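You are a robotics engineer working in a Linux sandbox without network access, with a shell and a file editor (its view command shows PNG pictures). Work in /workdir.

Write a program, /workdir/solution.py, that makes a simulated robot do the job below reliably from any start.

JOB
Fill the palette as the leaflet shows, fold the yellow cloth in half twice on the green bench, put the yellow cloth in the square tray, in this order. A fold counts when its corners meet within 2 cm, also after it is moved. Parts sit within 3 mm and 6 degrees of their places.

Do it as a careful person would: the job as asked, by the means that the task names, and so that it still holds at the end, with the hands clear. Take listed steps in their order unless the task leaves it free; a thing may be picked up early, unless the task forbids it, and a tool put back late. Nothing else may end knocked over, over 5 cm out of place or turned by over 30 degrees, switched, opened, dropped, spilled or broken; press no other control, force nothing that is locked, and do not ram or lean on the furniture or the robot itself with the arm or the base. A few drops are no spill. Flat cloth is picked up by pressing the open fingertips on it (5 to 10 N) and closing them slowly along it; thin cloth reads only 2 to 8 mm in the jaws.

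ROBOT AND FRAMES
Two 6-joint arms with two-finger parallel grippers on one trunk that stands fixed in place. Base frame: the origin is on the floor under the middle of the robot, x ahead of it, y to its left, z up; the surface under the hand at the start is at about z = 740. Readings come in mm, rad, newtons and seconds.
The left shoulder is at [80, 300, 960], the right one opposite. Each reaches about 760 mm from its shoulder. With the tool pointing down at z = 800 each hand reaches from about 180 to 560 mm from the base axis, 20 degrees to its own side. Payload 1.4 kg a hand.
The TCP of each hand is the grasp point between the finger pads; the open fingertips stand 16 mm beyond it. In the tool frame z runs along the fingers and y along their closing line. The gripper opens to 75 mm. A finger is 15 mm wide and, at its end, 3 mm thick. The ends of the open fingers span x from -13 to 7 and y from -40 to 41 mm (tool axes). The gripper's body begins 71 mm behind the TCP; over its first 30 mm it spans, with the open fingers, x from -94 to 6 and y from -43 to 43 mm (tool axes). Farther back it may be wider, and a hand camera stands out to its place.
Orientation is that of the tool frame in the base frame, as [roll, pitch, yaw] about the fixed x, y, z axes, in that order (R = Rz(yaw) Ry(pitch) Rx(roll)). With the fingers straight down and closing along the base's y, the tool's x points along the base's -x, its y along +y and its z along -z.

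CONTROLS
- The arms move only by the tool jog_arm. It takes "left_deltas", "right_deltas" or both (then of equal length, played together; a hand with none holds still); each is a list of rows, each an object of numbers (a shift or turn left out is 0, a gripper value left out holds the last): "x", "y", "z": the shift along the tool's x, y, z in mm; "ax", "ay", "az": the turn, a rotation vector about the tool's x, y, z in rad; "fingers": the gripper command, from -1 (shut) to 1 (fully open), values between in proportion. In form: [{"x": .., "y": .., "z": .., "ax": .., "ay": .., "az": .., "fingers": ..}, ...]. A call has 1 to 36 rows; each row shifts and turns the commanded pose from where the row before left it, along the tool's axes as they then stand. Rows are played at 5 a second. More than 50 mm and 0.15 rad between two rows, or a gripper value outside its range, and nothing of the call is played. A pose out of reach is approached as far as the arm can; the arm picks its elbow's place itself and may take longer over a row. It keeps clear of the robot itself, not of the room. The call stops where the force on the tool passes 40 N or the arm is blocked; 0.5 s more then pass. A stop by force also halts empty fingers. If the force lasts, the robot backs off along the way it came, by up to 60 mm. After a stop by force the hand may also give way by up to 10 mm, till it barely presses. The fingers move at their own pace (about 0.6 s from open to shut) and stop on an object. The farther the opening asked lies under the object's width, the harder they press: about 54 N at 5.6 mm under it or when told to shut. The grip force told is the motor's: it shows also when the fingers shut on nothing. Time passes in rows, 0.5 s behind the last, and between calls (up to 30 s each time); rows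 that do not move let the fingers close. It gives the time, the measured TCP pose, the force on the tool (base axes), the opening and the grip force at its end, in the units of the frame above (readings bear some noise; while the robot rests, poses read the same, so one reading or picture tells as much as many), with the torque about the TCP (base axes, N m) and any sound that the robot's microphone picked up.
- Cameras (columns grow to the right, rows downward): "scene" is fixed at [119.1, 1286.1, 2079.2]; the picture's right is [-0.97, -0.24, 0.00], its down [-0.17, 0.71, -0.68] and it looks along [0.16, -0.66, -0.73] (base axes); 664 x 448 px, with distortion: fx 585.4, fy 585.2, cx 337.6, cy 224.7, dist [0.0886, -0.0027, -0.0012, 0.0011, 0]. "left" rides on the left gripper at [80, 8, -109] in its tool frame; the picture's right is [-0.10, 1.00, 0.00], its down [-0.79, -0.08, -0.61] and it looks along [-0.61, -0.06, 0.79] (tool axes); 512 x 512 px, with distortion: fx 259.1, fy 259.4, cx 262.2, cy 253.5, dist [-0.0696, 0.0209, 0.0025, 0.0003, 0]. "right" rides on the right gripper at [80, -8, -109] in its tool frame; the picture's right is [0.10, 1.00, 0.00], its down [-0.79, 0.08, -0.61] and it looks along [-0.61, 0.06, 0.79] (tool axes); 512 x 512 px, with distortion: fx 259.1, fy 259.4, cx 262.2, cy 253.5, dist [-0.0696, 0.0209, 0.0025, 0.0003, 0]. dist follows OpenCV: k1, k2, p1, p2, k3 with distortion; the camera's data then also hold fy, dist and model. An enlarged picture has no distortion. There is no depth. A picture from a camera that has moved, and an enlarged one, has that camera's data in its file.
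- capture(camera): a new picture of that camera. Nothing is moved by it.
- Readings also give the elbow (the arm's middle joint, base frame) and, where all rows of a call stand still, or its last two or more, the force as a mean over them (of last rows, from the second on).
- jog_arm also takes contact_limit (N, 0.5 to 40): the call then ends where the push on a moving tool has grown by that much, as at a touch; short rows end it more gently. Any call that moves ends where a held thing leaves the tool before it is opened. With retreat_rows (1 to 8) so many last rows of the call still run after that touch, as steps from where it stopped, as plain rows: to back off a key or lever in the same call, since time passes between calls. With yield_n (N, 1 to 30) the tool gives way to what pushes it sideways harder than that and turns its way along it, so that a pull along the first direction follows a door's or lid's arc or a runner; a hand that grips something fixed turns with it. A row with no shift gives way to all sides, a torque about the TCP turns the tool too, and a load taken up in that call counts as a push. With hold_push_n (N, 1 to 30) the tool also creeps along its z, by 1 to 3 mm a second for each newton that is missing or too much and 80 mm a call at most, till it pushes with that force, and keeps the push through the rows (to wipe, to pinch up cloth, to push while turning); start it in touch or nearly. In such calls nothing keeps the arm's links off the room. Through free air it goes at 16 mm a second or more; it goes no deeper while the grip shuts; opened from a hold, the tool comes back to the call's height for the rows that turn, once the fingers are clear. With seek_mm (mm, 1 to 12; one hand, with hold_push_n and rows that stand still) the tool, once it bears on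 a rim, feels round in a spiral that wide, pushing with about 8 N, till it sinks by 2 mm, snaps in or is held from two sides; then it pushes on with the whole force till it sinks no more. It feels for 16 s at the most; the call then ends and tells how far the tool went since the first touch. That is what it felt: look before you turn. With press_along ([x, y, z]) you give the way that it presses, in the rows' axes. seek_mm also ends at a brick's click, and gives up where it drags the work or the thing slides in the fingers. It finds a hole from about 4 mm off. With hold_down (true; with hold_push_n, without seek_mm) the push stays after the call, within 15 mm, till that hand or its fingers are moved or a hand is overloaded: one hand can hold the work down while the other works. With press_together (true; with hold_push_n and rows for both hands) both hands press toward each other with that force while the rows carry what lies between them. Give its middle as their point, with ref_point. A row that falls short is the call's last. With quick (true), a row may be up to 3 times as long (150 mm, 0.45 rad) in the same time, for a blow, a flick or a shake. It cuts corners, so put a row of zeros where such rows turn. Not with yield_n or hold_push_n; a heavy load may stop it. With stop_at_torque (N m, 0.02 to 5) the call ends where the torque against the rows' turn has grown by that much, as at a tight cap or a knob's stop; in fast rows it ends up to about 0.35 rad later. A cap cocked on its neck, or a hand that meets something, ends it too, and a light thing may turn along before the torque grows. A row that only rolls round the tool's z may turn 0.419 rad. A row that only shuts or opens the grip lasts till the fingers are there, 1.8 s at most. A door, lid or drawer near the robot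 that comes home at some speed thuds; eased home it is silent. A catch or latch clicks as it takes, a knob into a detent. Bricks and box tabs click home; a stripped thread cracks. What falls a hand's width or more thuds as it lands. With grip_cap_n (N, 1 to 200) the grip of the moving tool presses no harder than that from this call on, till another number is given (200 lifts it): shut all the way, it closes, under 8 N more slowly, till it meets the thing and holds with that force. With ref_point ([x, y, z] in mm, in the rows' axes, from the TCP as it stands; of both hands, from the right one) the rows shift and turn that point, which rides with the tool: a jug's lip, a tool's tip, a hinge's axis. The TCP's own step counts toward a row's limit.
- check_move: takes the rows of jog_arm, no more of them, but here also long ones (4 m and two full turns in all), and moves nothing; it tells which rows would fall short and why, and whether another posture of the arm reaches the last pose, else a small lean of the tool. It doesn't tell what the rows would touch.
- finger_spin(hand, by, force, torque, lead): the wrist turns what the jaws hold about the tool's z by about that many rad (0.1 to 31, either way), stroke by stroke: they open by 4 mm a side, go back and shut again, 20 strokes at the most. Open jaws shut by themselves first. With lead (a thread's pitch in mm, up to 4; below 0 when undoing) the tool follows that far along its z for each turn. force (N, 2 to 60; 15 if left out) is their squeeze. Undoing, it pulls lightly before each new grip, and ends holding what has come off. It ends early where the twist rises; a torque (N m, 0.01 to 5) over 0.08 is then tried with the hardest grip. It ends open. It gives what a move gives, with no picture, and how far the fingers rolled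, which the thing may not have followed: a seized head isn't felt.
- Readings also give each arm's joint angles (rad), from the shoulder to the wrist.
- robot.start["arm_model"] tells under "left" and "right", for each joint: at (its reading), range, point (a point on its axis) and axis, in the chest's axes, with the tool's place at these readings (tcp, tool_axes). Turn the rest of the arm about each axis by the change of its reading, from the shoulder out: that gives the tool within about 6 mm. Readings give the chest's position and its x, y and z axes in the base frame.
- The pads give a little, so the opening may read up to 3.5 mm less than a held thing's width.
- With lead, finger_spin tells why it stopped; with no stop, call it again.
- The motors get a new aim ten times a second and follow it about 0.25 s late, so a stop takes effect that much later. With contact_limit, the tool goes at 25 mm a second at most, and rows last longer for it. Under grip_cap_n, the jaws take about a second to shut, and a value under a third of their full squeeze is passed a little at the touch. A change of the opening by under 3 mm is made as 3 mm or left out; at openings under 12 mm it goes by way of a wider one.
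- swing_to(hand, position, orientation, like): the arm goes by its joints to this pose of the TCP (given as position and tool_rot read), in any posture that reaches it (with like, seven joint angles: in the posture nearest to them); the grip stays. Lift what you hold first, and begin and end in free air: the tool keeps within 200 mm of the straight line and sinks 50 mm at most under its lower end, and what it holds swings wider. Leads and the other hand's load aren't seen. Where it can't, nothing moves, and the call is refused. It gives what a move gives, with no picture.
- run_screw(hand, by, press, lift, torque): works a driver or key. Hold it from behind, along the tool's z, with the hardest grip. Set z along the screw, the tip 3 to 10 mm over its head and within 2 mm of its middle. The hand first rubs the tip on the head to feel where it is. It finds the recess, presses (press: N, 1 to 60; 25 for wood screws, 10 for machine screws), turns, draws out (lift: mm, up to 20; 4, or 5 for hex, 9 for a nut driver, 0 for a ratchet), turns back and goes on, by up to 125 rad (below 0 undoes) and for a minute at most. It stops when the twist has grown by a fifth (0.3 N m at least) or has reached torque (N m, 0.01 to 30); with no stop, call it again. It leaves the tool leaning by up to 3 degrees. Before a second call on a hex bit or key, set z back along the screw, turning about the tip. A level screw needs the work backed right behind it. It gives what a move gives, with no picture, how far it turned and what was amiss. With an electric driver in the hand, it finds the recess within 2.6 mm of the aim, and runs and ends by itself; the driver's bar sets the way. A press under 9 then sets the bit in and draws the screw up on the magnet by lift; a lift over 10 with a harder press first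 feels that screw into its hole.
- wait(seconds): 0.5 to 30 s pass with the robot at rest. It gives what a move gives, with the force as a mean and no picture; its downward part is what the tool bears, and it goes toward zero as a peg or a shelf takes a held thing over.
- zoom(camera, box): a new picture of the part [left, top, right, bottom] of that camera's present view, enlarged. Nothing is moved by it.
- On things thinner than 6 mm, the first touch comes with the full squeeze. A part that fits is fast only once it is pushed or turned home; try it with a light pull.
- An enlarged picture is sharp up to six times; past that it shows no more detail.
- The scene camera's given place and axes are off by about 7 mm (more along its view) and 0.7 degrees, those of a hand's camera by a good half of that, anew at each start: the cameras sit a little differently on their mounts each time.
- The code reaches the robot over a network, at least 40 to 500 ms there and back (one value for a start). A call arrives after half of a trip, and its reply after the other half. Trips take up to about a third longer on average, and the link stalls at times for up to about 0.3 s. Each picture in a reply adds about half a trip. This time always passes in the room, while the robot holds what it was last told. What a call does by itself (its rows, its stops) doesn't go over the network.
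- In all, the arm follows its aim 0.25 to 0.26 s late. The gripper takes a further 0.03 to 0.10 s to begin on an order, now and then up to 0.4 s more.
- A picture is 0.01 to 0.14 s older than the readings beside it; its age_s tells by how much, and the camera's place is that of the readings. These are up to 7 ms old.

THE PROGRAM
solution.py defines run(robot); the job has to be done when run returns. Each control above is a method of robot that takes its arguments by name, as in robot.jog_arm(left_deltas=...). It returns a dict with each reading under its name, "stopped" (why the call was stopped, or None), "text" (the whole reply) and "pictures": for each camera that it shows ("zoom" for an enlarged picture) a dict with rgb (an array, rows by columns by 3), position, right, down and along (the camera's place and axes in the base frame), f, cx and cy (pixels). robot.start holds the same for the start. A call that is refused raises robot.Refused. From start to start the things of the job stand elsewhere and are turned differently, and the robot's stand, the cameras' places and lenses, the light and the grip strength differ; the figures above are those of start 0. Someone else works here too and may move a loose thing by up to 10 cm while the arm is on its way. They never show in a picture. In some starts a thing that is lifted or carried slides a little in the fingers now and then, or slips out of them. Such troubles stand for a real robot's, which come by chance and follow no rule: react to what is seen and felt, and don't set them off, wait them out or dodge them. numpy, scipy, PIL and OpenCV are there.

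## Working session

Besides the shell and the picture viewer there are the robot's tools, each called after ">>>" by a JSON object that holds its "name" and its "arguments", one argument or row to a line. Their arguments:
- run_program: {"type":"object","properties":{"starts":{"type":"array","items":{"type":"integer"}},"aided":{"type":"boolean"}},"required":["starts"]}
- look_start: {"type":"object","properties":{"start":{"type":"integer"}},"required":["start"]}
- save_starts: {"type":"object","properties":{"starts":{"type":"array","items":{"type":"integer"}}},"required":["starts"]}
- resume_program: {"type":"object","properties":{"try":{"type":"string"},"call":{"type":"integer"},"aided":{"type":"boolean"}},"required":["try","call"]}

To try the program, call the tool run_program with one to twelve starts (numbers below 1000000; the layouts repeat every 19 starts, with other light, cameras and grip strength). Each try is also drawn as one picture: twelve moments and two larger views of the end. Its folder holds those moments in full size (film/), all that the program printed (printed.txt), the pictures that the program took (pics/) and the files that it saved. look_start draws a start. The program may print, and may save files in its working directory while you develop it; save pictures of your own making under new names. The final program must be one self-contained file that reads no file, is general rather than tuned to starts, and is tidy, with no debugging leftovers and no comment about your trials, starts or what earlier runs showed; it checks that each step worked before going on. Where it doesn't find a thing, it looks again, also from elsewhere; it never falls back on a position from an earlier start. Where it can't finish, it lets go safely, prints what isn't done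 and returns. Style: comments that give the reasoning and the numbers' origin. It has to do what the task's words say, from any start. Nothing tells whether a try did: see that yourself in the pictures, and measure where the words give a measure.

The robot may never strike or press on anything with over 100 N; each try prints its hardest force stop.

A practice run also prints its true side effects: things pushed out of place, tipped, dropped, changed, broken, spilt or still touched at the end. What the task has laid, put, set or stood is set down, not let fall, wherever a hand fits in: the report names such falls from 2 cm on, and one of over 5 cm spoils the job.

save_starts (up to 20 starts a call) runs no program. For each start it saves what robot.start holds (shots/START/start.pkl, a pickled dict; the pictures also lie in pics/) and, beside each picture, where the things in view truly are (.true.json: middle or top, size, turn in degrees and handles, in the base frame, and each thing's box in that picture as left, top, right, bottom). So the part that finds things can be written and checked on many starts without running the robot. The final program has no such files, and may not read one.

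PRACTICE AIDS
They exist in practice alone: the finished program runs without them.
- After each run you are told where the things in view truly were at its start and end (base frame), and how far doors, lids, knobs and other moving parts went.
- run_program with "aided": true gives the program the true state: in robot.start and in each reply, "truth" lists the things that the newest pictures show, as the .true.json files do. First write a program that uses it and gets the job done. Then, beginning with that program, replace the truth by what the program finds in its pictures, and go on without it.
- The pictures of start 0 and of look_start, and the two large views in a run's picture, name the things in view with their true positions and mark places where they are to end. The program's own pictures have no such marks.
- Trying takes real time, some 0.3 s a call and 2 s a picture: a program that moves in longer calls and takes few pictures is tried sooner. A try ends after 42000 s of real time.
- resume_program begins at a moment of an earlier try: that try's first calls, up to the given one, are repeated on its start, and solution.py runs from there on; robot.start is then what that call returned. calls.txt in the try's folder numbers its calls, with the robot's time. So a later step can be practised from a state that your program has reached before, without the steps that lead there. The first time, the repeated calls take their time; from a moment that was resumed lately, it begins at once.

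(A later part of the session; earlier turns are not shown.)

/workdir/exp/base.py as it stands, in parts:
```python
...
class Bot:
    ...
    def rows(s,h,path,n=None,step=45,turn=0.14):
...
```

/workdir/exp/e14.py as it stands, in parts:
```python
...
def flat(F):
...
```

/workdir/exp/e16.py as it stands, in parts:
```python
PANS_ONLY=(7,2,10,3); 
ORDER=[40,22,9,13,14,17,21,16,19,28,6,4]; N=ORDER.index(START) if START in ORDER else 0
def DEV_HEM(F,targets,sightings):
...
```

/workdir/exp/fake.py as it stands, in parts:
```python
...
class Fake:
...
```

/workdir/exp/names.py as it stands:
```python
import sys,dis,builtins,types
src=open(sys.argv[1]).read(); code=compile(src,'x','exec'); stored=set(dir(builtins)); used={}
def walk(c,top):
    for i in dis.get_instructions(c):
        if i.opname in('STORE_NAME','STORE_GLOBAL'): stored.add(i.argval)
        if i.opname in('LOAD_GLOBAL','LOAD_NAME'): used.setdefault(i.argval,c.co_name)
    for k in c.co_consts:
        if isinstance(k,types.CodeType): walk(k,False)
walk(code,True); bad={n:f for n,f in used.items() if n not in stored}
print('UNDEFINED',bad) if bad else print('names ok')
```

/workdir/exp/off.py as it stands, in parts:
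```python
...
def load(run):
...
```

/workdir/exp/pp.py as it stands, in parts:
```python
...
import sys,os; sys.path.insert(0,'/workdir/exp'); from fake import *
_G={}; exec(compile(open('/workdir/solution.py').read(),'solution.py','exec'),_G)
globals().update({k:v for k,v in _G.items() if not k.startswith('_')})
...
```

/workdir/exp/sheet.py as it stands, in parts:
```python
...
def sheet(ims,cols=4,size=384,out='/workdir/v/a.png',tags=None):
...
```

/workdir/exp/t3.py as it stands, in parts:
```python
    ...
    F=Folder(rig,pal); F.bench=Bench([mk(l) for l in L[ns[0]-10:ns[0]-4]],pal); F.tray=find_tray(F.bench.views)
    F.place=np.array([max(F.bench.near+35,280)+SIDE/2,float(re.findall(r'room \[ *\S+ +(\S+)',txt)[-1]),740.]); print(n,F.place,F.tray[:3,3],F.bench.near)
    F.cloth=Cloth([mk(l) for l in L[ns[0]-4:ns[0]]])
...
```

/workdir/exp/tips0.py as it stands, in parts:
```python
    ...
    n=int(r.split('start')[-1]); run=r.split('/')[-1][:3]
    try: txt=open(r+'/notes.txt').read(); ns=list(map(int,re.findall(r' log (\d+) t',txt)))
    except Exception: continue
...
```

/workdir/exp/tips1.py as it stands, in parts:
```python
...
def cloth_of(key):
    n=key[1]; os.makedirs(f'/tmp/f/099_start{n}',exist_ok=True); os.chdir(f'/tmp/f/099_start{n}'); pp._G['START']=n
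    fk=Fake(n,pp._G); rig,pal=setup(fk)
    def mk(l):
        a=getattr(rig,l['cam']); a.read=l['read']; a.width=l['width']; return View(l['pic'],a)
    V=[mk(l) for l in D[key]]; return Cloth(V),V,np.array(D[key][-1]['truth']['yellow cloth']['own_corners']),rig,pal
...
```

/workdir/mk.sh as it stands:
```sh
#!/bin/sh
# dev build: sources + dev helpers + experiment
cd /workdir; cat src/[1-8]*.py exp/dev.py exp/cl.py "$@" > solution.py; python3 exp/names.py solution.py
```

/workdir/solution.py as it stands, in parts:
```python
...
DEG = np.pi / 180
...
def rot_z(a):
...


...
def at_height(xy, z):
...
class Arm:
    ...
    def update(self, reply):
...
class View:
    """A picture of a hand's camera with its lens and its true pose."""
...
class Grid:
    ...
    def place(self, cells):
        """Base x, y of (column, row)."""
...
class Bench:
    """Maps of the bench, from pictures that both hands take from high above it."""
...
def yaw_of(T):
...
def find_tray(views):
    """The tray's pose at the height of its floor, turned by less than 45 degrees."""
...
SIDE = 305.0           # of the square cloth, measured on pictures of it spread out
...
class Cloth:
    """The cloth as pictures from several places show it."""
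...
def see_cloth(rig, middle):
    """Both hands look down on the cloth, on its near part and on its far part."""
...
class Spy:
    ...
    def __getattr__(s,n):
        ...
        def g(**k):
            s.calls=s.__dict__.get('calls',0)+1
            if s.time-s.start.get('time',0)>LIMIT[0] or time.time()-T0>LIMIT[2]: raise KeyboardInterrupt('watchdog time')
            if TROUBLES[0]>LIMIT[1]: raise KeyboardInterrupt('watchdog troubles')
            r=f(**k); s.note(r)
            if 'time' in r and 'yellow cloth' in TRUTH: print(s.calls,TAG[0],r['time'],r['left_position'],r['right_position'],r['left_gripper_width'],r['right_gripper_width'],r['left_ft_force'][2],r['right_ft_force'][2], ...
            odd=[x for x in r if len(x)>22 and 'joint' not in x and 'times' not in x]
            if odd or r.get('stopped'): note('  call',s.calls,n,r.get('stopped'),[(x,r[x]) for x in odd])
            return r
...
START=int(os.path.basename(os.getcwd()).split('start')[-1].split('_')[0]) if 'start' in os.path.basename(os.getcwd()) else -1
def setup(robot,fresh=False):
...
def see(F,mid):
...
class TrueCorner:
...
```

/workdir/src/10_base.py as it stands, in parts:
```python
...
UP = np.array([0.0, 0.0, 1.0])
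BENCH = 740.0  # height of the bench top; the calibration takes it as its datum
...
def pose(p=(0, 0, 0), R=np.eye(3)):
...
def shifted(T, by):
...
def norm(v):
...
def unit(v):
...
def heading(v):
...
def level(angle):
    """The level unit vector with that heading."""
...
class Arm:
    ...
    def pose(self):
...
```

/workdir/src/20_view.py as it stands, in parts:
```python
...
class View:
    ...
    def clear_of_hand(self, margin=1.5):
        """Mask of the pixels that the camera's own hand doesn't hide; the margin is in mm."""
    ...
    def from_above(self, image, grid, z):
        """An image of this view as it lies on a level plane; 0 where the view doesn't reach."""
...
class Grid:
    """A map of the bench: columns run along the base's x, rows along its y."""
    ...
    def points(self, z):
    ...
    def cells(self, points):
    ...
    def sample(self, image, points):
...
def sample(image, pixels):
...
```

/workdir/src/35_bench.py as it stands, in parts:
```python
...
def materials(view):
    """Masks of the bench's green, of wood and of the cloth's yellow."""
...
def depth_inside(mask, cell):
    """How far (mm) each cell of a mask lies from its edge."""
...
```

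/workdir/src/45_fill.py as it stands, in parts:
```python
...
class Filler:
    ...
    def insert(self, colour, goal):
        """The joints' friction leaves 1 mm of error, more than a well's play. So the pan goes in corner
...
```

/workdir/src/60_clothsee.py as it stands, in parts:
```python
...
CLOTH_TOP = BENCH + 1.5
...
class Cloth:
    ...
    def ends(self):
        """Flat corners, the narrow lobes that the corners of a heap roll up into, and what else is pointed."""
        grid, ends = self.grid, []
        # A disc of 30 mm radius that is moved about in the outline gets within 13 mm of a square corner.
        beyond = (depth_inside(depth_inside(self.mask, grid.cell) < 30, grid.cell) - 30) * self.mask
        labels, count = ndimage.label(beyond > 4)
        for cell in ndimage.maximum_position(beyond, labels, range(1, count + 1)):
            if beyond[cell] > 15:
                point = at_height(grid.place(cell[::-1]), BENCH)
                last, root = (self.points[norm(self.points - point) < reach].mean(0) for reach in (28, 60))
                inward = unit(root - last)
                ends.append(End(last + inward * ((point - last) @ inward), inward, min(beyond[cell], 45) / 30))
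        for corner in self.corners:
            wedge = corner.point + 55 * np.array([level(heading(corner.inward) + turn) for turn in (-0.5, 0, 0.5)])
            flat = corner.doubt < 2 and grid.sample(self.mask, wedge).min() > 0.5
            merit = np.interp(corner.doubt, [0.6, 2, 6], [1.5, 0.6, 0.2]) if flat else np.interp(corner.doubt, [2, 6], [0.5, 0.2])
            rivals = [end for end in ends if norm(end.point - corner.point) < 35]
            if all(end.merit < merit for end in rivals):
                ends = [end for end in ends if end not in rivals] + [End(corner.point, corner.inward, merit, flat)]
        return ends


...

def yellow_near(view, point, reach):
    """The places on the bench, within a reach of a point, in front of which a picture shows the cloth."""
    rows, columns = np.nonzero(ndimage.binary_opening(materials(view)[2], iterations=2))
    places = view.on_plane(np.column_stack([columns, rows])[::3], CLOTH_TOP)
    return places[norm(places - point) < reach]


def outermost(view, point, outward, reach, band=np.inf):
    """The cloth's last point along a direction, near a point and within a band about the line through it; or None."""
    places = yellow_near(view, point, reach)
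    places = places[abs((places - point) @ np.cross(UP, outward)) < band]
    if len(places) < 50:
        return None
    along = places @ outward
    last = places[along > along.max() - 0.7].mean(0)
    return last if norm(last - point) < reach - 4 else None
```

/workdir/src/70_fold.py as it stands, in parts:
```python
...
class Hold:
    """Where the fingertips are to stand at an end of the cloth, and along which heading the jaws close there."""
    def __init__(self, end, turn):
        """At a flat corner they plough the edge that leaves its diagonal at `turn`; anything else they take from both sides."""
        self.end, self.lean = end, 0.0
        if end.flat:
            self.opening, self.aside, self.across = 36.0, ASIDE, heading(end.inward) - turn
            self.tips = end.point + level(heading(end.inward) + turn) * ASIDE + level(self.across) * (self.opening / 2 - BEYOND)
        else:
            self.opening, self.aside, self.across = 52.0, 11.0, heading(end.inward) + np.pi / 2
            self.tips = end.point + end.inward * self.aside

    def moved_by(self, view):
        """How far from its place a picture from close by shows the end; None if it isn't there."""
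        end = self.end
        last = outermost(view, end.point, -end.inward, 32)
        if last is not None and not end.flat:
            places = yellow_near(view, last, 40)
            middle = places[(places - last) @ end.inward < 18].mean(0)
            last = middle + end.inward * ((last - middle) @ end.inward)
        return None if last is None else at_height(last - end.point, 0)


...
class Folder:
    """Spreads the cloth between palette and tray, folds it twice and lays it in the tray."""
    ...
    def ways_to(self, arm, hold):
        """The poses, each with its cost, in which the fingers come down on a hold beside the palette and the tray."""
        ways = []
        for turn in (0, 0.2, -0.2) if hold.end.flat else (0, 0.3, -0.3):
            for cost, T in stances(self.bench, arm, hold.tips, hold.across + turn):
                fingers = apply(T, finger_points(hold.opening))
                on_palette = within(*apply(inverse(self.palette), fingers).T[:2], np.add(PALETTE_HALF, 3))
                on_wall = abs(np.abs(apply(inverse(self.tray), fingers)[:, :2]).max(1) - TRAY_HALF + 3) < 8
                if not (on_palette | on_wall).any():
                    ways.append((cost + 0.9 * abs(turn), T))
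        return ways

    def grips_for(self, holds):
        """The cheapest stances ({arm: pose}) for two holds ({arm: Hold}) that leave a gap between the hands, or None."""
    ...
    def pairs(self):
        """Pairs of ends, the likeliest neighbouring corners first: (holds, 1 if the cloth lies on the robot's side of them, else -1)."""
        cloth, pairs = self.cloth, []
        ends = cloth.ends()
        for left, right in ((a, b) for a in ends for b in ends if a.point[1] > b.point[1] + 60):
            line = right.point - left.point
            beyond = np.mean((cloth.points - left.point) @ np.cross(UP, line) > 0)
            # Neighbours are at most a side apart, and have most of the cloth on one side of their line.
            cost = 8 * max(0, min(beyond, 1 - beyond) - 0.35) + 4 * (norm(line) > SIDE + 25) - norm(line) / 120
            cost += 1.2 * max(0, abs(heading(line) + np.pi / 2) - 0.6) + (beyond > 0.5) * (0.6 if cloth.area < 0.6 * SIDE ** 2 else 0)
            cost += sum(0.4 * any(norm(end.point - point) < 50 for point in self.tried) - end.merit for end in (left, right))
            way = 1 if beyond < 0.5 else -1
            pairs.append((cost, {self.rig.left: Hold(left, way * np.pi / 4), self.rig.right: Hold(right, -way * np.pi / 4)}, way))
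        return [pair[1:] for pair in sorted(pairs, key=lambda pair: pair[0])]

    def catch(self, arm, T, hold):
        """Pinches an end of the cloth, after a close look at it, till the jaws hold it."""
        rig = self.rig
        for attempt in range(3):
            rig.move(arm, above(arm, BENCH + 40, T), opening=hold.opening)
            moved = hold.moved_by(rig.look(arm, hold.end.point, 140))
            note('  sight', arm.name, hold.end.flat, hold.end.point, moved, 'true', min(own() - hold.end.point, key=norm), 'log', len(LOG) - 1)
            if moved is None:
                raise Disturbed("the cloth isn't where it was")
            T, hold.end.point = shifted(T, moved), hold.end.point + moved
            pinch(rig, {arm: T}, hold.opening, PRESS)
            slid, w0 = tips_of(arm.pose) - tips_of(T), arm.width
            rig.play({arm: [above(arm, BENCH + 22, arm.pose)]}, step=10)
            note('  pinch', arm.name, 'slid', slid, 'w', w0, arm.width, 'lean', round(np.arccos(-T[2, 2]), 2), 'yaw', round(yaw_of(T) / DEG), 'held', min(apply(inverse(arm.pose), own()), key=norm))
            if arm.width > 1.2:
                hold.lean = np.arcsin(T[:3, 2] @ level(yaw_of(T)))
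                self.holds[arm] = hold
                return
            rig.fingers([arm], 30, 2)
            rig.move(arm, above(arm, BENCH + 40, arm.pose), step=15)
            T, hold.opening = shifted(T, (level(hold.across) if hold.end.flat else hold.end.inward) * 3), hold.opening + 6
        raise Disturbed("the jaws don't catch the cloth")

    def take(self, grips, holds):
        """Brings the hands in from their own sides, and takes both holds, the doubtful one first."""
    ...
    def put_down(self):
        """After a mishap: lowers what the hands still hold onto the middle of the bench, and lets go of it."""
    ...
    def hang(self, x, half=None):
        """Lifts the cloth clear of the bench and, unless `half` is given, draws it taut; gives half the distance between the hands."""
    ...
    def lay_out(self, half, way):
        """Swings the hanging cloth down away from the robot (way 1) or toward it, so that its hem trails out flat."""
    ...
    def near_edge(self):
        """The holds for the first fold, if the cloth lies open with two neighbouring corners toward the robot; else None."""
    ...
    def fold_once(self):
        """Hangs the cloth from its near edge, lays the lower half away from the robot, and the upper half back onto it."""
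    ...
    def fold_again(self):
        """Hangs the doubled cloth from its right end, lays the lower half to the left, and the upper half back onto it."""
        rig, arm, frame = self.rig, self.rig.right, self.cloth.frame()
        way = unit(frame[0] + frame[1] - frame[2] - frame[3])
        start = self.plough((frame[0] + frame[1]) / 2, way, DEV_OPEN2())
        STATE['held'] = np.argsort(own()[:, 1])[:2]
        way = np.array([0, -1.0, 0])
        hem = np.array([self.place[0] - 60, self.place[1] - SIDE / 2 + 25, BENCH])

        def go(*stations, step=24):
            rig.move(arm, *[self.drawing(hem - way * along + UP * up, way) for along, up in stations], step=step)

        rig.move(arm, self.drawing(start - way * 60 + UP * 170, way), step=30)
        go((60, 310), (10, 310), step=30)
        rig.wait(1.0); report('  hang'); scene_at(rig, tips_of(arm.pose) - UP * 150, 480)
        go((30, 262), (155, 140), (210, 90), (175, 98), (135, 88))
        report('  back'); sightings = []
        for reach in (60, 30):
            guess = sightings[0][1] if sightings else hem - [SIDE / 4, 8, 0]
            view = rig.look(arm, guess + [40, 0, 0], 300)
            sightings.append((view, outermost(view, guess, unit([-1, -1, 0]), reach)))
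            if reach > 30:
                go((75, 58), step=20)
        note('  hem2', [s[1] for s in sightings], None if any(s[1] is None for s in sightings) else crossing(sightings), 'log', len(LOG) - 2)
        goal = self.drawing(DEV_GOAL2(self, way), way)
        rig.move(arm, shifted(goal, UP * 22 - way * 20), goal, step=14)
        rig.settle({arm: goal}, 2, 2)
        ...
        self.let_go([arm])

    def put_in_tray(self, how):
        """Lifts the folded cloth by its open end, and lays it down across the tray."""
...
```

```bash
cd /workdir; cat > /tmp/a.py <<'E'
import sys; sys.path.insert(0,'/workdir/exp'); from tips1 import *
R=[]
for key in D:
    c,V,C,rig,pal=cloth_of(key); E=c.ends(); rows=[]
    for l in E:
        for r in E:
            if l.point[1]>r.point[1]+60:
                line=r.point-l.point; b=np.mean((c.points-l.point)@np.cross(UP,line)>0)
                rows.append([norm(C[3,:2]-l.point[:2])<20 and norm(C[2,:2]-r.point[:2])<20,b,norm(line),abs(heading(line)+np.pi/2),l.merit+r.merit])
    R.append(np.array(rows))
pickle.dump(R,open('/tmp/R.pkl','wb'))
import itertools
res=[]
for w,t,dl,hw,ht,nb in itertools.product((3,5,8),(0.1,0.2,0.3),(120,180,300),(0.6,1.2),(0.4,0.7),(0.6,1.0,1.5)):
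    m=[]
    for X in R:
        ok,b,d,h,me=X.T; cost=w*np.maximum(0,np.minimum(b,1-b)-t)-d/dl+hw*np.maximum(0,h-ht)+nb*(b>.5)-me
        m.append(cost[ok==0].min()-cost[ok==1].min())
    res.append((round(min(m),2),round(np.median(m),2),w,t,dl,hw,ht,nb))
for r in sorted(res)[::-1][:8]: print(r)
print([np.round(X[X[:,0]==1][0,1:4],2).tolist() for X in R[20:]])
E
python3 /tmp/a.py
```

```text
(np.float64(0.2), np.float64(0.64), 5, 0.2, 120, 1.2, 0.4, 1.5)
(np.float64(0.2), np.float64(0.56), 5, 0.2, 120, 1.2, 0.4, 1.0)
(np.float64(0.18), np.float64(0.65), 3, 0.2, 180, 1.2, 0.4, 1.5)
(np.float64(0.18), np.float64(0.65), 3, 0.2, 180, 1.2, 0.4, 1.0)
(np.float64(0.15), np.float64(0.68), 3, 0.2, 300, 1.2, 0.4, 1.5)
(np.float64(0.15), np.float64(0.65), 3, 0.2, 300, 1.2, 0.4, 1.0)
(np.float64(0.15), np.float64(0.62), 3, 0.2, 300, 0.6, 0.4, 1.5)
(np.float64(0.15), np.float64(0.62), 3, 0.2, 300, 0.6, 0.4, 1.0)
[[0.25, 216.88, 0.02], [0.29, 205.09, 0.23], [0.33, 217.21, 0.3], [0.28, 200.14, 0.2], [0.17, 199.02, 0.23], [0.27, 189.55, 0.05], [0.26, 215.09, 0.02], [0.37, 207.76, 0.09], [0.37, 207.2, 0.1], [0.13, 200.24, 0.42], [0.3, 209.31, 0.48], [0.14, 190.74, 0.42], [0.25, 213.61, 0.02], [0.22, 235.31, 0.51], [0.28, 199.98, 0.21], [0.18, 194.04, 0.25], [0.27, 186.93, 0.04], [0.37, 207.8, 0.09], [0.39, 198.03, 0.21], [0.17, 204.22, 0.49], [0.29, 210.18, 0.47], [0.13, 188.6, 0.42]]
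```

```bash
cd /workdir; python3 - <<'E'
def sub(f,a,b,n=1):
    s=open(f).read(); assert s.count(a)>=1,(f,a); open(f,'w').write(s.replace(a,b) if n==0 else s.replace(a,b,n))
F='src/70_fold.py'
sub(F,"8 * max(0, min(beyond, 1 - beyond) - 0.35) + 4 * (norm(line) > SIDE + 25) - norm(line) / 120","3.5 * max(0, min(beyond, 1 - beyond) - 0.2) + 4 * (norm(line) > SIDE + 25) - norm(line) / 180")
sub(F,"abs(heading(line) + np.pi / 2) - 0.6) + (beyond > 0.5) * (0.6 if","abs(heading(line) + np.pi / 2) - 0.4) + (beyond > 0.5) * (1.2 if")
E
./mk.sh exp/e16.py; cat > exp/t4.py <<'E'
"kinematic dry run of the cloth stage on logged scenes: t4.py RUN:START ..."
import sys,os,re; sys.path.insert(0,'/workdir/exp'); from fake import *
for arg in sys.argv[1:]:
    run_,n=arg.split(':'); n=int(n)
    os.makedirs(f'/tmp/f/099_start{n}',exist_ok=True); os.chdir(f'/tmp/f/099_start{n}'); os.system('rm -f *')
    G={}; exec(compile(open('/workdir/solution.py').read(),'solution.py','exec'),G); globals().update({k:v for k,v in G.items() if k not in('G','n')})
    fk=Fake(n,G); rig,pal=setup(fk); fk.rig=rig; LIMIT[:]=[1e5,100,1e5]; Lf,R=rig.arms
    L=pickle.load(open(f'/workdir/runs/{run_}_start{n}/log.pkl','rb'))
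    def mk(l):
        a=getattr(rig,l['cam']); r,w=a.read,a.width; a.read=l['read']; a.width=l['width']; v=View(l['pic'],a); a.read,a.width=r,w; return v
    txt=open(f'/workdir/runs/{run_}_start{n}/notes.txt').read(); ns=list(map(int,re.findall(r' log (\d+) t',txt))); TRUTH.update(L[ns[0]-1]['truth'])
    F=Folder(rig,pal); F.bench=Bench([mk(l) for l in L[ns[0]-10:ns[0]-4]],pal); F.tray=find_tray(F.bench.views)
    F.place=np.array([max(F.bench.near+35,285)+SIDE/2,float(re.findall(r'room \[ *\S+ +(\S+)',txt)[-1][:5].rstrip(']')),740.]); print(n,F.place,F.tray[:3,3],round(F.bench.near),end='')
    F.cloth=Cloth([mk(l) for l in L[ns[0]-4:ns[0]]])
    def attempt(name,f):
        t=fk.t
        try: f(); print('  ',name,'ok',round(fk.t-t),end='')
        except Exception as e:
            print('\n  ',name,repr(e),[(x.name,x.lineno) for x in traceback.extract_tb(e.__traceback__)][2:])
    def true(C): TRUTH['yellow cloth']=dict(TRUTH['yellow cloth'],own_corners=np.array(C).tolist())
    fk.poly=np.array([at_height(p,740) for p in F.cloth.grid.place(max(cv2.findContours(F.cloth.mask.astype('u1'),0,2)[0],key=len)[:,0])])
    holds,way=F.pairs()[0]; g=F.grips_for(holds); print('  ',way,g and [round(yaw_of(T)/DEG) for T in g.values()],end='')
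    mv=Hold.moved_by; Hold.moved_by=lambda s,v:np.zeros(3)
    attempt('take',lambda:F.take(g,holds)); attempt('lay',lambda:F.lay_out(F.hang(330,120),1))
    attempt('back',lambda:F.lay_out(F.hang(530,130),-1)); attempt('down',lambda:(F.hang(330,120),F.put_down()))
    sq=lambda m,hx,hy,a=0:np.array([m+rot_z(a)@[x*hx,y*hy,0] for x,y in ((-1,-1),(1,-1),(1,1),(-1,1))])
    fk.poly=sq(F.place-[15,0,0],152,152,.1); true(fk.poly[[3,0,1,2]]+[[0,0,0],[0,0,0],[0,0,9],[0,0,9]]); G['outermost']=lambda v,p,*a:p
    def f1():
        F.cloth=see_cloth(rig,F.place); F.cloth.corner_near=lambda p,w:TrueCorner(p,F.place); h=F.near_edge(); F.take(F.grips_for(h),h); F.fold_once()
    attempt('fold1',f1)
    fk.poly=sq(F.place-[80,0,0],76,152); true(fk.poly[[3,0,0,3]]); fk.shut=4; G['DEV_GOAL2']=lambda F,w:F.place+[-60,-110,17]
    attempt('fold2',lambda:(see(F,F.place-[70,0,0]),F.fold_again()))
    fk.poly=sq(F.place+[-60,-55,0],76,76); fk.shut=7
    for how in ('edge','near','corner'): attempt(how,lambda:(see(F,F.place+[-70,-50,0]),F.put_in_tray(how)))
    print()
E
(python3 exp/t4.py 026:4 026:6 026:9 026:14 026:17 > /tmp/o1 2>&1 &  python3 exp/t4.py 023:13 023:3 026:16 023:19 026:2 > /tmp/o2 2>&1; wait); cat /tmp/o1 /tmp/o2
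```

```text
names ok
4 [437.5 -42.5 740. ] [ 310. -363.  745.] 163   1 [-17, 83]   take ok 27   lay ok 13   back ok 13   down ok 6   fold1 ok 54   fold2 ok 47   edge ok 40   near ok 40   corner ok 42
6 [437.5   0.1 740. ] [ 337. -303.  745.] 193   1 [-63, 72]   take ok 30   lay ok 13   back ok 14   down ok 6   fold1 ok 55   fold2 ok 46   edge ok 40   near ok 40   corner ok 41
9 [437.5   1.4 740. ] [ 394. -312.  745.] 241   1 [-74, 115]   take ok 28   lay ok 13   back ok 15   down ok 6   fold1 ok 54   fold2 ok 46   edge ok 40   near ok 40   corner ok 41
14 [437.5   1.4 740. ] [ 352. -312.  745.] 193   1 None
   take AttributeError("'NoneType' object has no attribute 'items'") [('take', 1883)]

   lay KeyError(<Arm object at 0x7f368cef5400>) [('hang', 1930), ('carry', 1919), ('holding', 1912)]

   back KeyError(<Arm object at 0x7f368cef5400>) [('hang', 1930), ('carry', 1919), ('holding', 1912)]

   down KeyError(<Arm object at 0x7f368cef5400>) [('hang', 1930), ('carry', 1919), ('holding', 1912)]
   fold1 ok 54   fold2 ok 47   edge ok 39   near ok 39   corner ok 40
17 [437.5   3.7 740. ] [ 355. -312.  745.] 193   1 [-90, 98]   take ok 28   lay ok 14   back ok 15   down ok 6   fold1 ok 54   fold2 ok 47   edge ok 40   near ok 40   corner ok 40
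13 [437.5   0.  740. ] [ 286. -303.  745.] 160   1 [-63, 85]   take ok 27   lay ok 13   back ok 14   down ok 6   fold1 ok 54   fold2 ok 47   edge ok 40   near ok 40   corner ok 40
3 [437.5   0.  740. ] [ 331. -309.  745.] 193   1 [-125, 86]   take ok 29   lay ok 13   back ok 15   down ok 6   fold1 ok 54   fold2 ok 46   edge ok 40   near ok 39   corner ok 40
16 [437.5   9.1 740. ] [ 415. -294.  745.] 241   1 [-112, -26]   take ok 28   lay ok 14   back ok 13   down ok 6   fold1 ok 54   fold2 ok 46   edge ok 39   near ok 39   corner ok 41
19 [ 437.5 -108.   740. ] [ 307. -438.  745.] 163   1 [-39, 134]   take ok 28   lay ok 13   back ok 14   down ok 6   fold1 ok 55   fold2 ok 47   edge ok 41   near ok 41   corner ok 43
2 [437.5   0.  740. ] [ 328. -306.  745.] 190   1 [-28, -10]   take ok 27   lay ok 14   back ok 14   down ok 6   fold1 ok 54   fold2 ok 46   edge ok 39   near ok 39   corner ok 40
```

```bash
cd /workdir; python3 - <<'E'
def sub(f,a,b,n=1):
    s=open(f).read(); assert s.count(a)>=1,(f,a); open(f,'w').write(s.replace(a,b) if n==0 else s.replace(a,b,n))
sub('src/60_clothsee.py','''                point = at_height(grid.place(cell[::-1]), BENCH)
                last, root = (self.points[norm(self.points - point) < reach].mean(0) for reach in (28, 60))
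''','''                point = places[cell]
                parts = [ndimage.label(self.mask & (norm(places - point) < reach))[0] for reach in (28, 50)]
                last, root = (places[part == part[cell]].mean(0) for part in parts)
''')
sub('src/60_clothsee.py',"        grid, ends = self.grid, []\n","        grid, places, ends = self.grid, self.grid.points(BENCH), []\n")
sub('src/70_fold.py',"(0, 0.3, -0.3):","(0, 0.3, -0.3, 0.6, -0.6, 0.9, -0.9):")
sub('exp/e16.py',"ORDER=[40,22,9,13,14,17,21,16,19,28,6,4]","ORDER=[21,22,9,13,14,17,28,16]")
E
./mk.sh exp/e16.py; cat > /tmp/a.py <<'E'
import sys; sys.path.insert(0,'/workdir/exp'); from tips1 import *
for key in D:
    if key[0]=='021': continue
    c,V,C,rig,pal=cloth_of(key); F=Folder(rig,pal); F.cloth=c; s=[]
    F.bench=Bench.__new__(Bench); F.bench.far=np.full(500,700.); F.tray=pose([300,-500,745])
    holds,way=F.pairs()[0]; g=F.grips_for(holds)
    print(key,'%+d '%way+' '.join('%d:%d%s%.1f in%d'%(norm(C[:,:2]-h.end.point[:2]).argmin(),norm(C[:,:2]-h.end.point[:2]).min(),'F' if h.end.flat else 'L',h.end.merit,heading(h.end.inward)/DEG) for h in holds.values()),g and [(round(yaw_of(T)/DEG),round(np.arccos(-T[2,2]*.9999)/DEG)) for T in g.values()])
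E
python3 /tmp/a.py
```

```text
names ok
('022', 0) +1 3:1F1.5 in-83 2:12L1.1 in94 [(-39, 16), (95, 20)]
('022', 13) +1 3:5F1.5 in-107 2:4L1.5 in56 [(-63, 12), (57, 36)]
('022', 14) +1 3:5F1.5 in-70 2:5L1.3 in94 [(-26, 1), (78, 36)]
('022', 16) +1 3:5L0.6 in-110 2:9L1.2 in127 [(-111, 28), (127, 4)]
('022', 17) +1 3:10L0.7 in-93 2:4L1.5 in78 [(-93, 12), (79, 28)]
('022', 19) +1 3:2F1.5 in-83 2:9L1.1 in95 [(-39, 16), (95, 20)]
('022', 2) +1 3:2F1.5 in-72 2:16L1.1 in172 [(-28, 32), (-8, 4)]
('022', 21) +1 3:2F1.5 in-73 2:15L1.1 in169 [(-28, 28), (-11, 4)]
('022', 3) +1 3:10L0.5 in-123 2:5L1.4 in76 [(-123, 8), (77, 36)]
('022', 9) +1 3:5F1.5 in-118 2:6L1.3 in79 [(-73, 20), (79, 36)]
('023', 0) +1 3:1F1.5 in-83 2:12L1.1 in94 [(-39, 16), (95, 20)]
('023', 10) +1 3:5F1.5 in-89 2:7F0.9 in119 [(-44, 28), (74, 24)]
('023', 13) +1 3:4F1.5 in-107 2:4L1.5 in57 [(-63, 12), (57, 36)]
('023', 14) +1 3:5F1.5 in-71 2:5L1.3 in93 [(-26, 1), (77, 36)]
('023', 16) +1 3:5L0.6 in-110 2:4L1.2 in81 [(-111, 12), (81, 20)]
('023', 17) +1 3:10L0.7 in-94 2:3L1.5 in78 [(-95, 12), (79, 28)]
('023', 19) +1 3:2F1.5 in-84 2:9L1.1 in95 [(-39, 12), (96, 24)]
('023', 2) +1 3:3F1.5 in-73 2:16L1.1 in171 [(-28, 32), (-8, 4)]
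('023', 21) +1 3:2F1.5 in-72 2:15L1.1 in168 [(-28, 28), (-12, 4)]
('023', 3) +1 3:12L0.4 in-124 2:5L1.4 in77 [(-125, 8), (77, 36)]
('023', 7) +1 3:4F1.5 in-107 2:7L0.8 in65 [(-62, 4), (65, 36)]
('023', 9) +1 3:5F1.4 in-118 2:6L1.3 in79 [(-73, 20), (80, 36)]
('026', 0) +1 3:2F1.5 in-84 2:12L1.1 in94 [(-40, 16), (95, 20)]
('026', 10) +1 3:4F1.3 in-131 2:3L1.2 in69 [(-87, 28), (69, 8)]
('026', 14) +1 3:4F1.5 in-70 2:5L1.3 in95 [(-26, 1), (78, 36)]
('026', 16) +1 3:5L0.6 in-110 2:9L1.2 in127 [(-111, 28), (128, 4)]
('026', 17) +1 3:9L0.7 in-92 2:3L1.5 in78 [(-93, 12), (79, 28)]
('026', 2) +1 3:3F1.5 in-72 2:16L1.1 in171 [(-28, 32), (-9, 4)]
('026', 4) +1 3:4F1.3 in-62 2:3L1.5 in70 [(-17, 1), (71, 28)]
('026', 6) +1 3:6F1.4 in-108 2:8L1.2 in76 [(-63, 8), (76, 36)]
('026', 7) +1 3:3F1.5 in-107 2:7L0.9 in64 [(-63, 4), (65, 32)]
('026', 9) +1 3:5F1.4 in-118 2:6L1.3 in79 [(-74, 20), (79, 36)]
```

```bash
cd /workdir; cat > /tmp/a.py <<'E'
import sys; sys.path.insert(0,'/workdir/exp'); from tips1 import *
ims=[]
for key in [('022',2),('026',2),('026',16),('023',16),('026',0),('026',14)]:
    c,V,C,rig,pal=cloth_of(key); g=Grid(c.middle-160,c.middle+160,0.8); P=g.points(741.5)
    y=sum(v.from_above(materials(v)[2],g,741.5) for v in V); o=sum(v.from_above(v.clear_of_hand(4)&~materials(v)[2],g,741.5) for v in V)
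    im=np.dstack([o*60,c.grid.sample(c.mask,P)*120,y*60]).astype('u1'); im=np.ascontiguousarray(im.transpose(1,0,2)[::-1,::-1])
    px=lambda p:tuple(int(x) for x in (400-g.cells(p)[::-1]))
    for e in c.ends(): cv2.line(im,px(e.point),px(e.point+e.inward*30),(255,255,255),2)
    for p in C: cv2.circle(im,px(p),3,(0,0,0),-1)
    ims.append(im)
sheet(ims,6,330)
E
python3 /tmp/a.py
```

```text
(no output)
```

View /workdir/v/a.png

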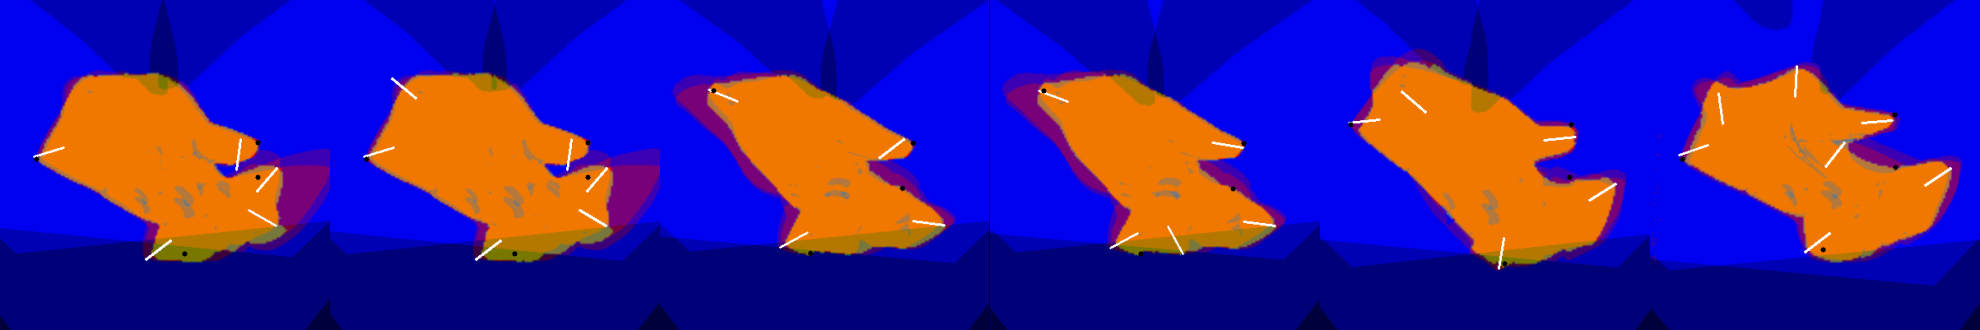

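```bash
cd /workdir; python3 - <<'E'
def sub(f,a,b,n=1):
    s=open(f).read(); assert s.count(a)>=1,(f,a); open(f,'w').write(s.replace(a,b) if n==0 else s.replace(a,b,n))
S='src/60_clothsee.py'
sub(S,'''        beyond = (depth_inside(depth_inside(self.mask, grid.cell) < 30, grid.cell) - 30) * self.mask
''','''        core = depth_inside(self.mask, grid.cell) > 30
        beyond = (depth_inside(~core, grid.cell) - 30) * self.mask
''')
sub(S,'''            if beyond[cell] > 15:
                point = places[cell]
                parts = [ndimage.label(self.mask & (norm(places - point) < reach))[0] for reach in (28, 50)]
                last, root = (places[part == part[cell]].mean(0) for part in parts)
                inward = unit(root - last)
''','''            if beyond[cell] > 15 and core.any():
                point = places[cell]
                last = places[(labels == labels[cell]) & (beyond > beyond[cell] - 15)].mean(0)
                inward = unit(min(places[core], key=lambda place: norm(place - last)) - last)
''')
s=open(S).read(); i=s.index("def yellow_near"); j=s.index("def outermost")
s=s[:i]+'''def yellow_near(view, point, reach):
    """The places on the bench, within a reach of a point, in front of which a picture shows the nearest piece of cloth."""
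    grid = Grid(point - reach, point + reach, 0.6)
    places = grid.points(CLOTH_TOP)
    distance = norm(places - point)
    yellow = ndimage.binary_opening(view.from_above(materials(view)[2], grid, CLOTH_TOP) > 0.5, iterations=2) & (distance < reach)
    labels, _ = ndimage.label(yellow)
    return places[yellow & (labels == labels.flat[np.where(yellow, distance, np.inf).argmin()])]


'''+s[j:]
open(S,'w').write(s)
F='src/70_fold.py'
sub(F,'''            places = yellow_near(view, last, 40)
            middle = places[(places - last) @ end.inward < 18].mean(0)
            last = middle + end.inward * ((last - middle) @ end.inward)
''','''            places = yellow_near(view, last, 36) - last
            aside = places[places @ end.inward < 17] @ level(self.across)
            last = last + level(self.across) * (aside.min() + aside.max()) / 2
            self.opening = np.clip(np.ptp(aside) + 14, 34, 56)
''')
sub(F,"self.opening, self.aside, self.across = 52.0, 11.0","self.opening, self.aside, self.across = 44.0, 11.0")
sub(F,"T, hold.opening = shifted(T, (level(hold.across) if hold.end.flat else hold.end.inward) * 3), hold.opening + 6","T, hold.opening = shifted(T, (level(hold.across) if hold.end.flat else hold.end.inward) * 3), hold.opening + 6")
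E
./mk.sh exp/e16.py; cat > /tmp/a.py <<'E'
import sys; sys.path.insert(0,'/workdir/exp'); from tips1 import *
for key in D:
    if key[0]in('021','022'): continue
    c,V,C,rig,pal=cloth_of(key); F=Folder(rig,pal); F.cloth=c; s=[]
    F.bench=Bench.__new__(Bench); F.bench.far=np.full(500,700.); F.tray=pose([300,-500,745])
    holds,way=F.pairs()[0]; g=F.grips_for(holds)
    print(key,'%+d '%way+' '.join('%d:%d%s%.1f in%d'%(norm(C[:,:2]-h.end.point[:2]).argmin(),norm(C[:,:2]-h.end.point[:2]).min(),'F' if h.end.flat else 'L',h.end.merit,heading(h.end.inward)/DEG) for h in holds.values()),g and [(round(yaw_of(T)/DEG),round(np.arccos(-T[2,2]*.9999)/DEG)) for T in g.values()],[(h.moved_by(V[2+i]),round(h.opening)) for i,h in enumerate(holds.values())])
E
python3 /tmp/a.py; python3 exp/t4.py 026:14 026:2
```

```text
names ok
('023', 0) +1 3:1F1.5 in-83 2:13L1.2 in92 [(-39, 8), (92, 24)] [(array([-2.4, -1.6,  0. ]), 36), (array([-1.7, -3.2,  0. ]), 43)]
('023', 10) +1 3:5F1.5 in-89 2:7F0.9 in119 [(-44, 28), (74, 24)] [(array([-1. , -1.2,  0. ]), 36), (array([-9.3, -3.7,  0. ]), 36)]
('023', 13) +1 3:4F1.5 in-107 2:4L1.5 in58 [(-63, 8), (59, 36)] [(array([-4.6,  0.2,  0. ]), 36), (array([-3.2, -1.5,  0. ]), 35)]
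('023', 14) +1 3:5F1.5 in-71 2:5L1.4 in95 [(-26, 1), (78, 36)] [(array([-3.3, -1. ,  0. ]), 36), (array([-0.9, -7.2,  0. ]), 34)]
('023', 16) +1 3:6L0.6 in-107 2:4L1.2 in82 [(-107, 12), (82, 20)] [(array([-3.3,  0.4,  0. ]), 44), (array([-0.3, -1.2,  0. ]), 37)]
('023', 17) +1 3:10L0.7 in-94 2:4L1.5 in77 [(-94, 12), (77, 28)] [(array([-1.6,  0.5,  0. ]), 41), (array([ 0.4, -4. ,  0. ]), 34)]
('023', 19) +1 3:2F1.5 in-84 2:10L1.1 in95 [(-39, 16), (95, 20)] [(array([-1.5, -1.7,  0. ]), 36), (array([-1.8, -4.3,  0. ]), 43)]
('023', 2) +1 3:3F1.5 in-73 2:4L1.1 in89 [(-28, 8), (90, 20)] [(array([-1.6, -1.2,  0. ]), 36), (array([-0.9, -5.7,  0. ]), 39)]
('023', 21) +1 3:2F1.5 in-72 2:4L1.1 in89 [(-28, 8), (89, 20)] [(array([-0.3, -1. ,  0. ]), 36), (array([-1.4, -4.5,  0. ]), 39)]
('023', 3) +1 3:12L0.4 in-124 2:6L1.4 in71 [(-125, 8), (71, 36)] [(array([-0.3, -4.4,  0. ]), 55), (array([-2.4, -4. ,  0. ]), 42)]
('023', 7) +1 3:4F1.5 in-107 2:13L0.9 in56 [(-62, 4), (57, 36)] [(array([-2.6,  0. ,  0. ]), 36), (array([-3.4, -4.3,  0. ]), 51)]
('023', 9) +1 3:5F1.4 in-118 2:8L1.3 in74 [(-73, 16), (74, 36)] [(array([-2.1, -0.9,  0. ]), 36), (array([-0.6, -3.9,  0. ]), 42)]
('026', 0) +1 3:2F1.5 in-84 2:13L1.1 in92 [(-40, 1), (92, 32)] [(array([-2.8, -1.6,  0. ]), 36), (array([-2., -3.,  0.]), 43)]
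('026', 10) +1 3:4F1.3 in-131 2:3L1.2 in70 [(-87, 28), (70, 8)] [(array([ 1.2, -2.6,  0. ]), 36), (array([-5.7, -4.6,  0. ]), 41)]
('026', 14) +1 3:4F1.5 in-70 2:5L1.3 in95 [(-26, 1), (78, 36)] [(array([-2.8, -0.6,  0. ]), 36), (array([-1.4, -7.3,  0. ]), 34)]
('026', 16) +1 3:5L0.6 in-110 2:4L1.2 in82 [(-111, 12), (82, 20)] [(array([-2.6,  0.2,  0. ]), 44), (array([-0.6, -2.5,  0. ]), 37)]
('026', 17) +1 3:10L0.7 in-93 2:3L1.5 in77 [(-94, 12), (78, 28)] [(array([-0.5, -0.2,  0. ]), 43), (array([-0.1, -3.6,  0. ]), 34)]
('026', 2) +1 3:3F1.5 in-72 2:4L1.1 in89 [(-28, 8), (90, 20)] [(array([-0.9, -1. ,  0. ]), 36), (array([-0.9, -5.7,  0. ]), 40)]
('026', 4) +1 3:4F1.3 in-62 2:3L1.5 in67 [(-17, 4), (68, 24)] [(array([ 0.6, -0.8,  0. ]), 36), (array([-2. ,  0.4,  0. ]), 34)]
('026', 6) +1 3:6F1.4 in-108 2:9L1.2 in73 [(-63, 8), (74, 36)] [(array([-4.4,  1. ,  0. ]), 36), (array([-3.4, -5.4,  0. ]), 43)]
('026', 7) +1 3:3F1.5 in-107 2:12L0.9 in57 [(-63, 4), (58, 36)] [(array([-2.2, -0.3,  0. ]), 36), (array([-3.4, -3.1,  0. ]), 50)]
('026', 9) +1 3:5F1.4 in-118 2:8L1.3 in76 [(-74, 16), (77, 36)] [(array([-3. , -0.7,  0. ]), 36), (array([-1.2, -3.9,  0. ]), 42)]
14 [437.5   1.4 740. ] [ 352. -312.  745.] 193   1 [-26, 78]   take ok 28   lay ok 15   back ok 15   down ok 6   fold1 ok 54   fold2 ok 47   edge ok 39   near ok 39   corner ok 40
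2 [437.5   0.  740. ] [ 328. -306.  745.] 190   1 [-28, 90]   take ok 27   lay ok 13   back ok 15   down ok 6   fold1 ok 54   fold2 ok 46   edge ok 39   near ok 39   corner ok 40
```

```bash
cd /workdir && ls && wc -l src/*.py && cat mk.sh && cat exp/e16.py
```

```text
__pycache__
cal
exp
mk.sh
pics
runs
shots
solution.py
src
start0
v
   353 src/10_base.py
   163 src/20_view.py
   246 src/30_calib.py
   191 src/35_bench.py
   225 src/40_pans.py
   317 src/45_fill.py
    50 src/50_tray.py
   182 src/60_clothsee.py
   358 src/70_fold.py
  2085 total
#!/bin/sh
# dev build: sources + dev helpers + experiment
cd /workdir; cat src/[1-8]*.py exp/dev.py exp/cl.py "$@" > solution.py; python3 exp/names.py solution.py
PANS_ONLY=(7,2,10,3); 
ORDER=[21,22,9,13,14,17,28,16]; N=ORDER.index(START) if START in ORDER else 0
def DEV_HEM(F,targets,sightings):
    out={}; C=own(); H=C[np.argsort(C[:,2])[:2]]
    for arm,t in targets.items():
        true=min(H,key=lambda p:norm(p-t)); note('  target',arm.name,t,'err',t-true,'single',[s[1]-true for s in sightings[arm]],'miss',round(crossing(sightings[arm])[1],1),'log',sightings[arm][0][0].index)
        out[arm]=t if norm((t-true)[:2])<10 else true
    return out
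def DEV_OPEN2(): return [42,50][(N//3)%2]
def DEV_GOAL2(F,way):
    C=own(); I=STATE['held']; up=C[I].mean(0); low=np.delete(C,I,0).mean(0); tips=tips_of(F.rig.right.pose)
    note('  held off',up-tips,'low',np.delete(C,I,0).tolist())
    return np.array([low[0]-(up-tips)[0],low[1]+TAB,BENCH+17])
def main(rig,pal):
    if START in PANS_ONLY:
        LIMIT[:]=[620,3,2500]; P=Filler(rig,pal); P.fill(); print('pans ok',round(rig.robot.time),round(time.time()-T0)); return
    LIMIT[:]=[rig.robot.time+520,3,time.time()-T0+2900]; F=Folder(rig,pal); L,R=rig.arms
    TAG[0]='room'; F.make_room(); mid=F.bench.grid.points(BENCH)[F.bench.cloth].mean(0)
    for rnd in range(4):
        TAG[0]='round%d'%rnd
        try:
            see(F,mid); holds=F.near_edge(); grips=holds and F.grips_for(holds); note('NEAR',holds is not None,grips is not None)
            if grips:
                TAG[0]='fold1'; F.take(grips,holds)
                if F.fold_once(): break
                F.lay_out(F.hang(F.place[0]+100,F.span()/2),-1); mid=F.place; continue
            for k,(holds,way) in enumerate(F.pairs()[:8]):
                grips=F.grips_for(holds)
                if grips: break
            note('PAIR',k,way,[(h.end.flat,round(h.end.merit,1),int(norm(own()-h.end.point).argmin()),round(norm(own()-h.end.point).min())) for h in holds.values()])
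            F.take(grips,holds); F.lay_out(F.hang(F.place[0]-100*way),way); mid=F.place
        except Disturbed as e:
            note('TROUBLE',e,[(f.name,f.lineno) for f in traceback.extract_tb(e.__traceback__)][1:]); F.put_down(); mid=F.cloth.middle
    else: print('not flat'); return
    c=see(F,F.place-[70,0,0]); D=report('FOLD1'); print('rounds',rnd,'fold1',np.round(D[:2]),'call',rig.robot.calls,round(time.time()-T0))
    if D[1]>60: return
    TAG[0]='fold2'; F.fold_again()
    c=see(F,F.place+[-60,-50,0]); D=report('FOLD2'); print('fold2',np.round(D),'call',rig.robot.calls,round(time.time()-T0))
    if D[-1]>80: return
    TAG[0]='tray'; how=['edge','near','corner'][N%3]; F.put_in_tray(how)
    rig.move(R,above(R)); hover(rig,F.bench,R,F.tray[:3,3],330); rig.look(R,F.tray[:3,3],300); print('tray',how,np.round(report('TRAY')))
```

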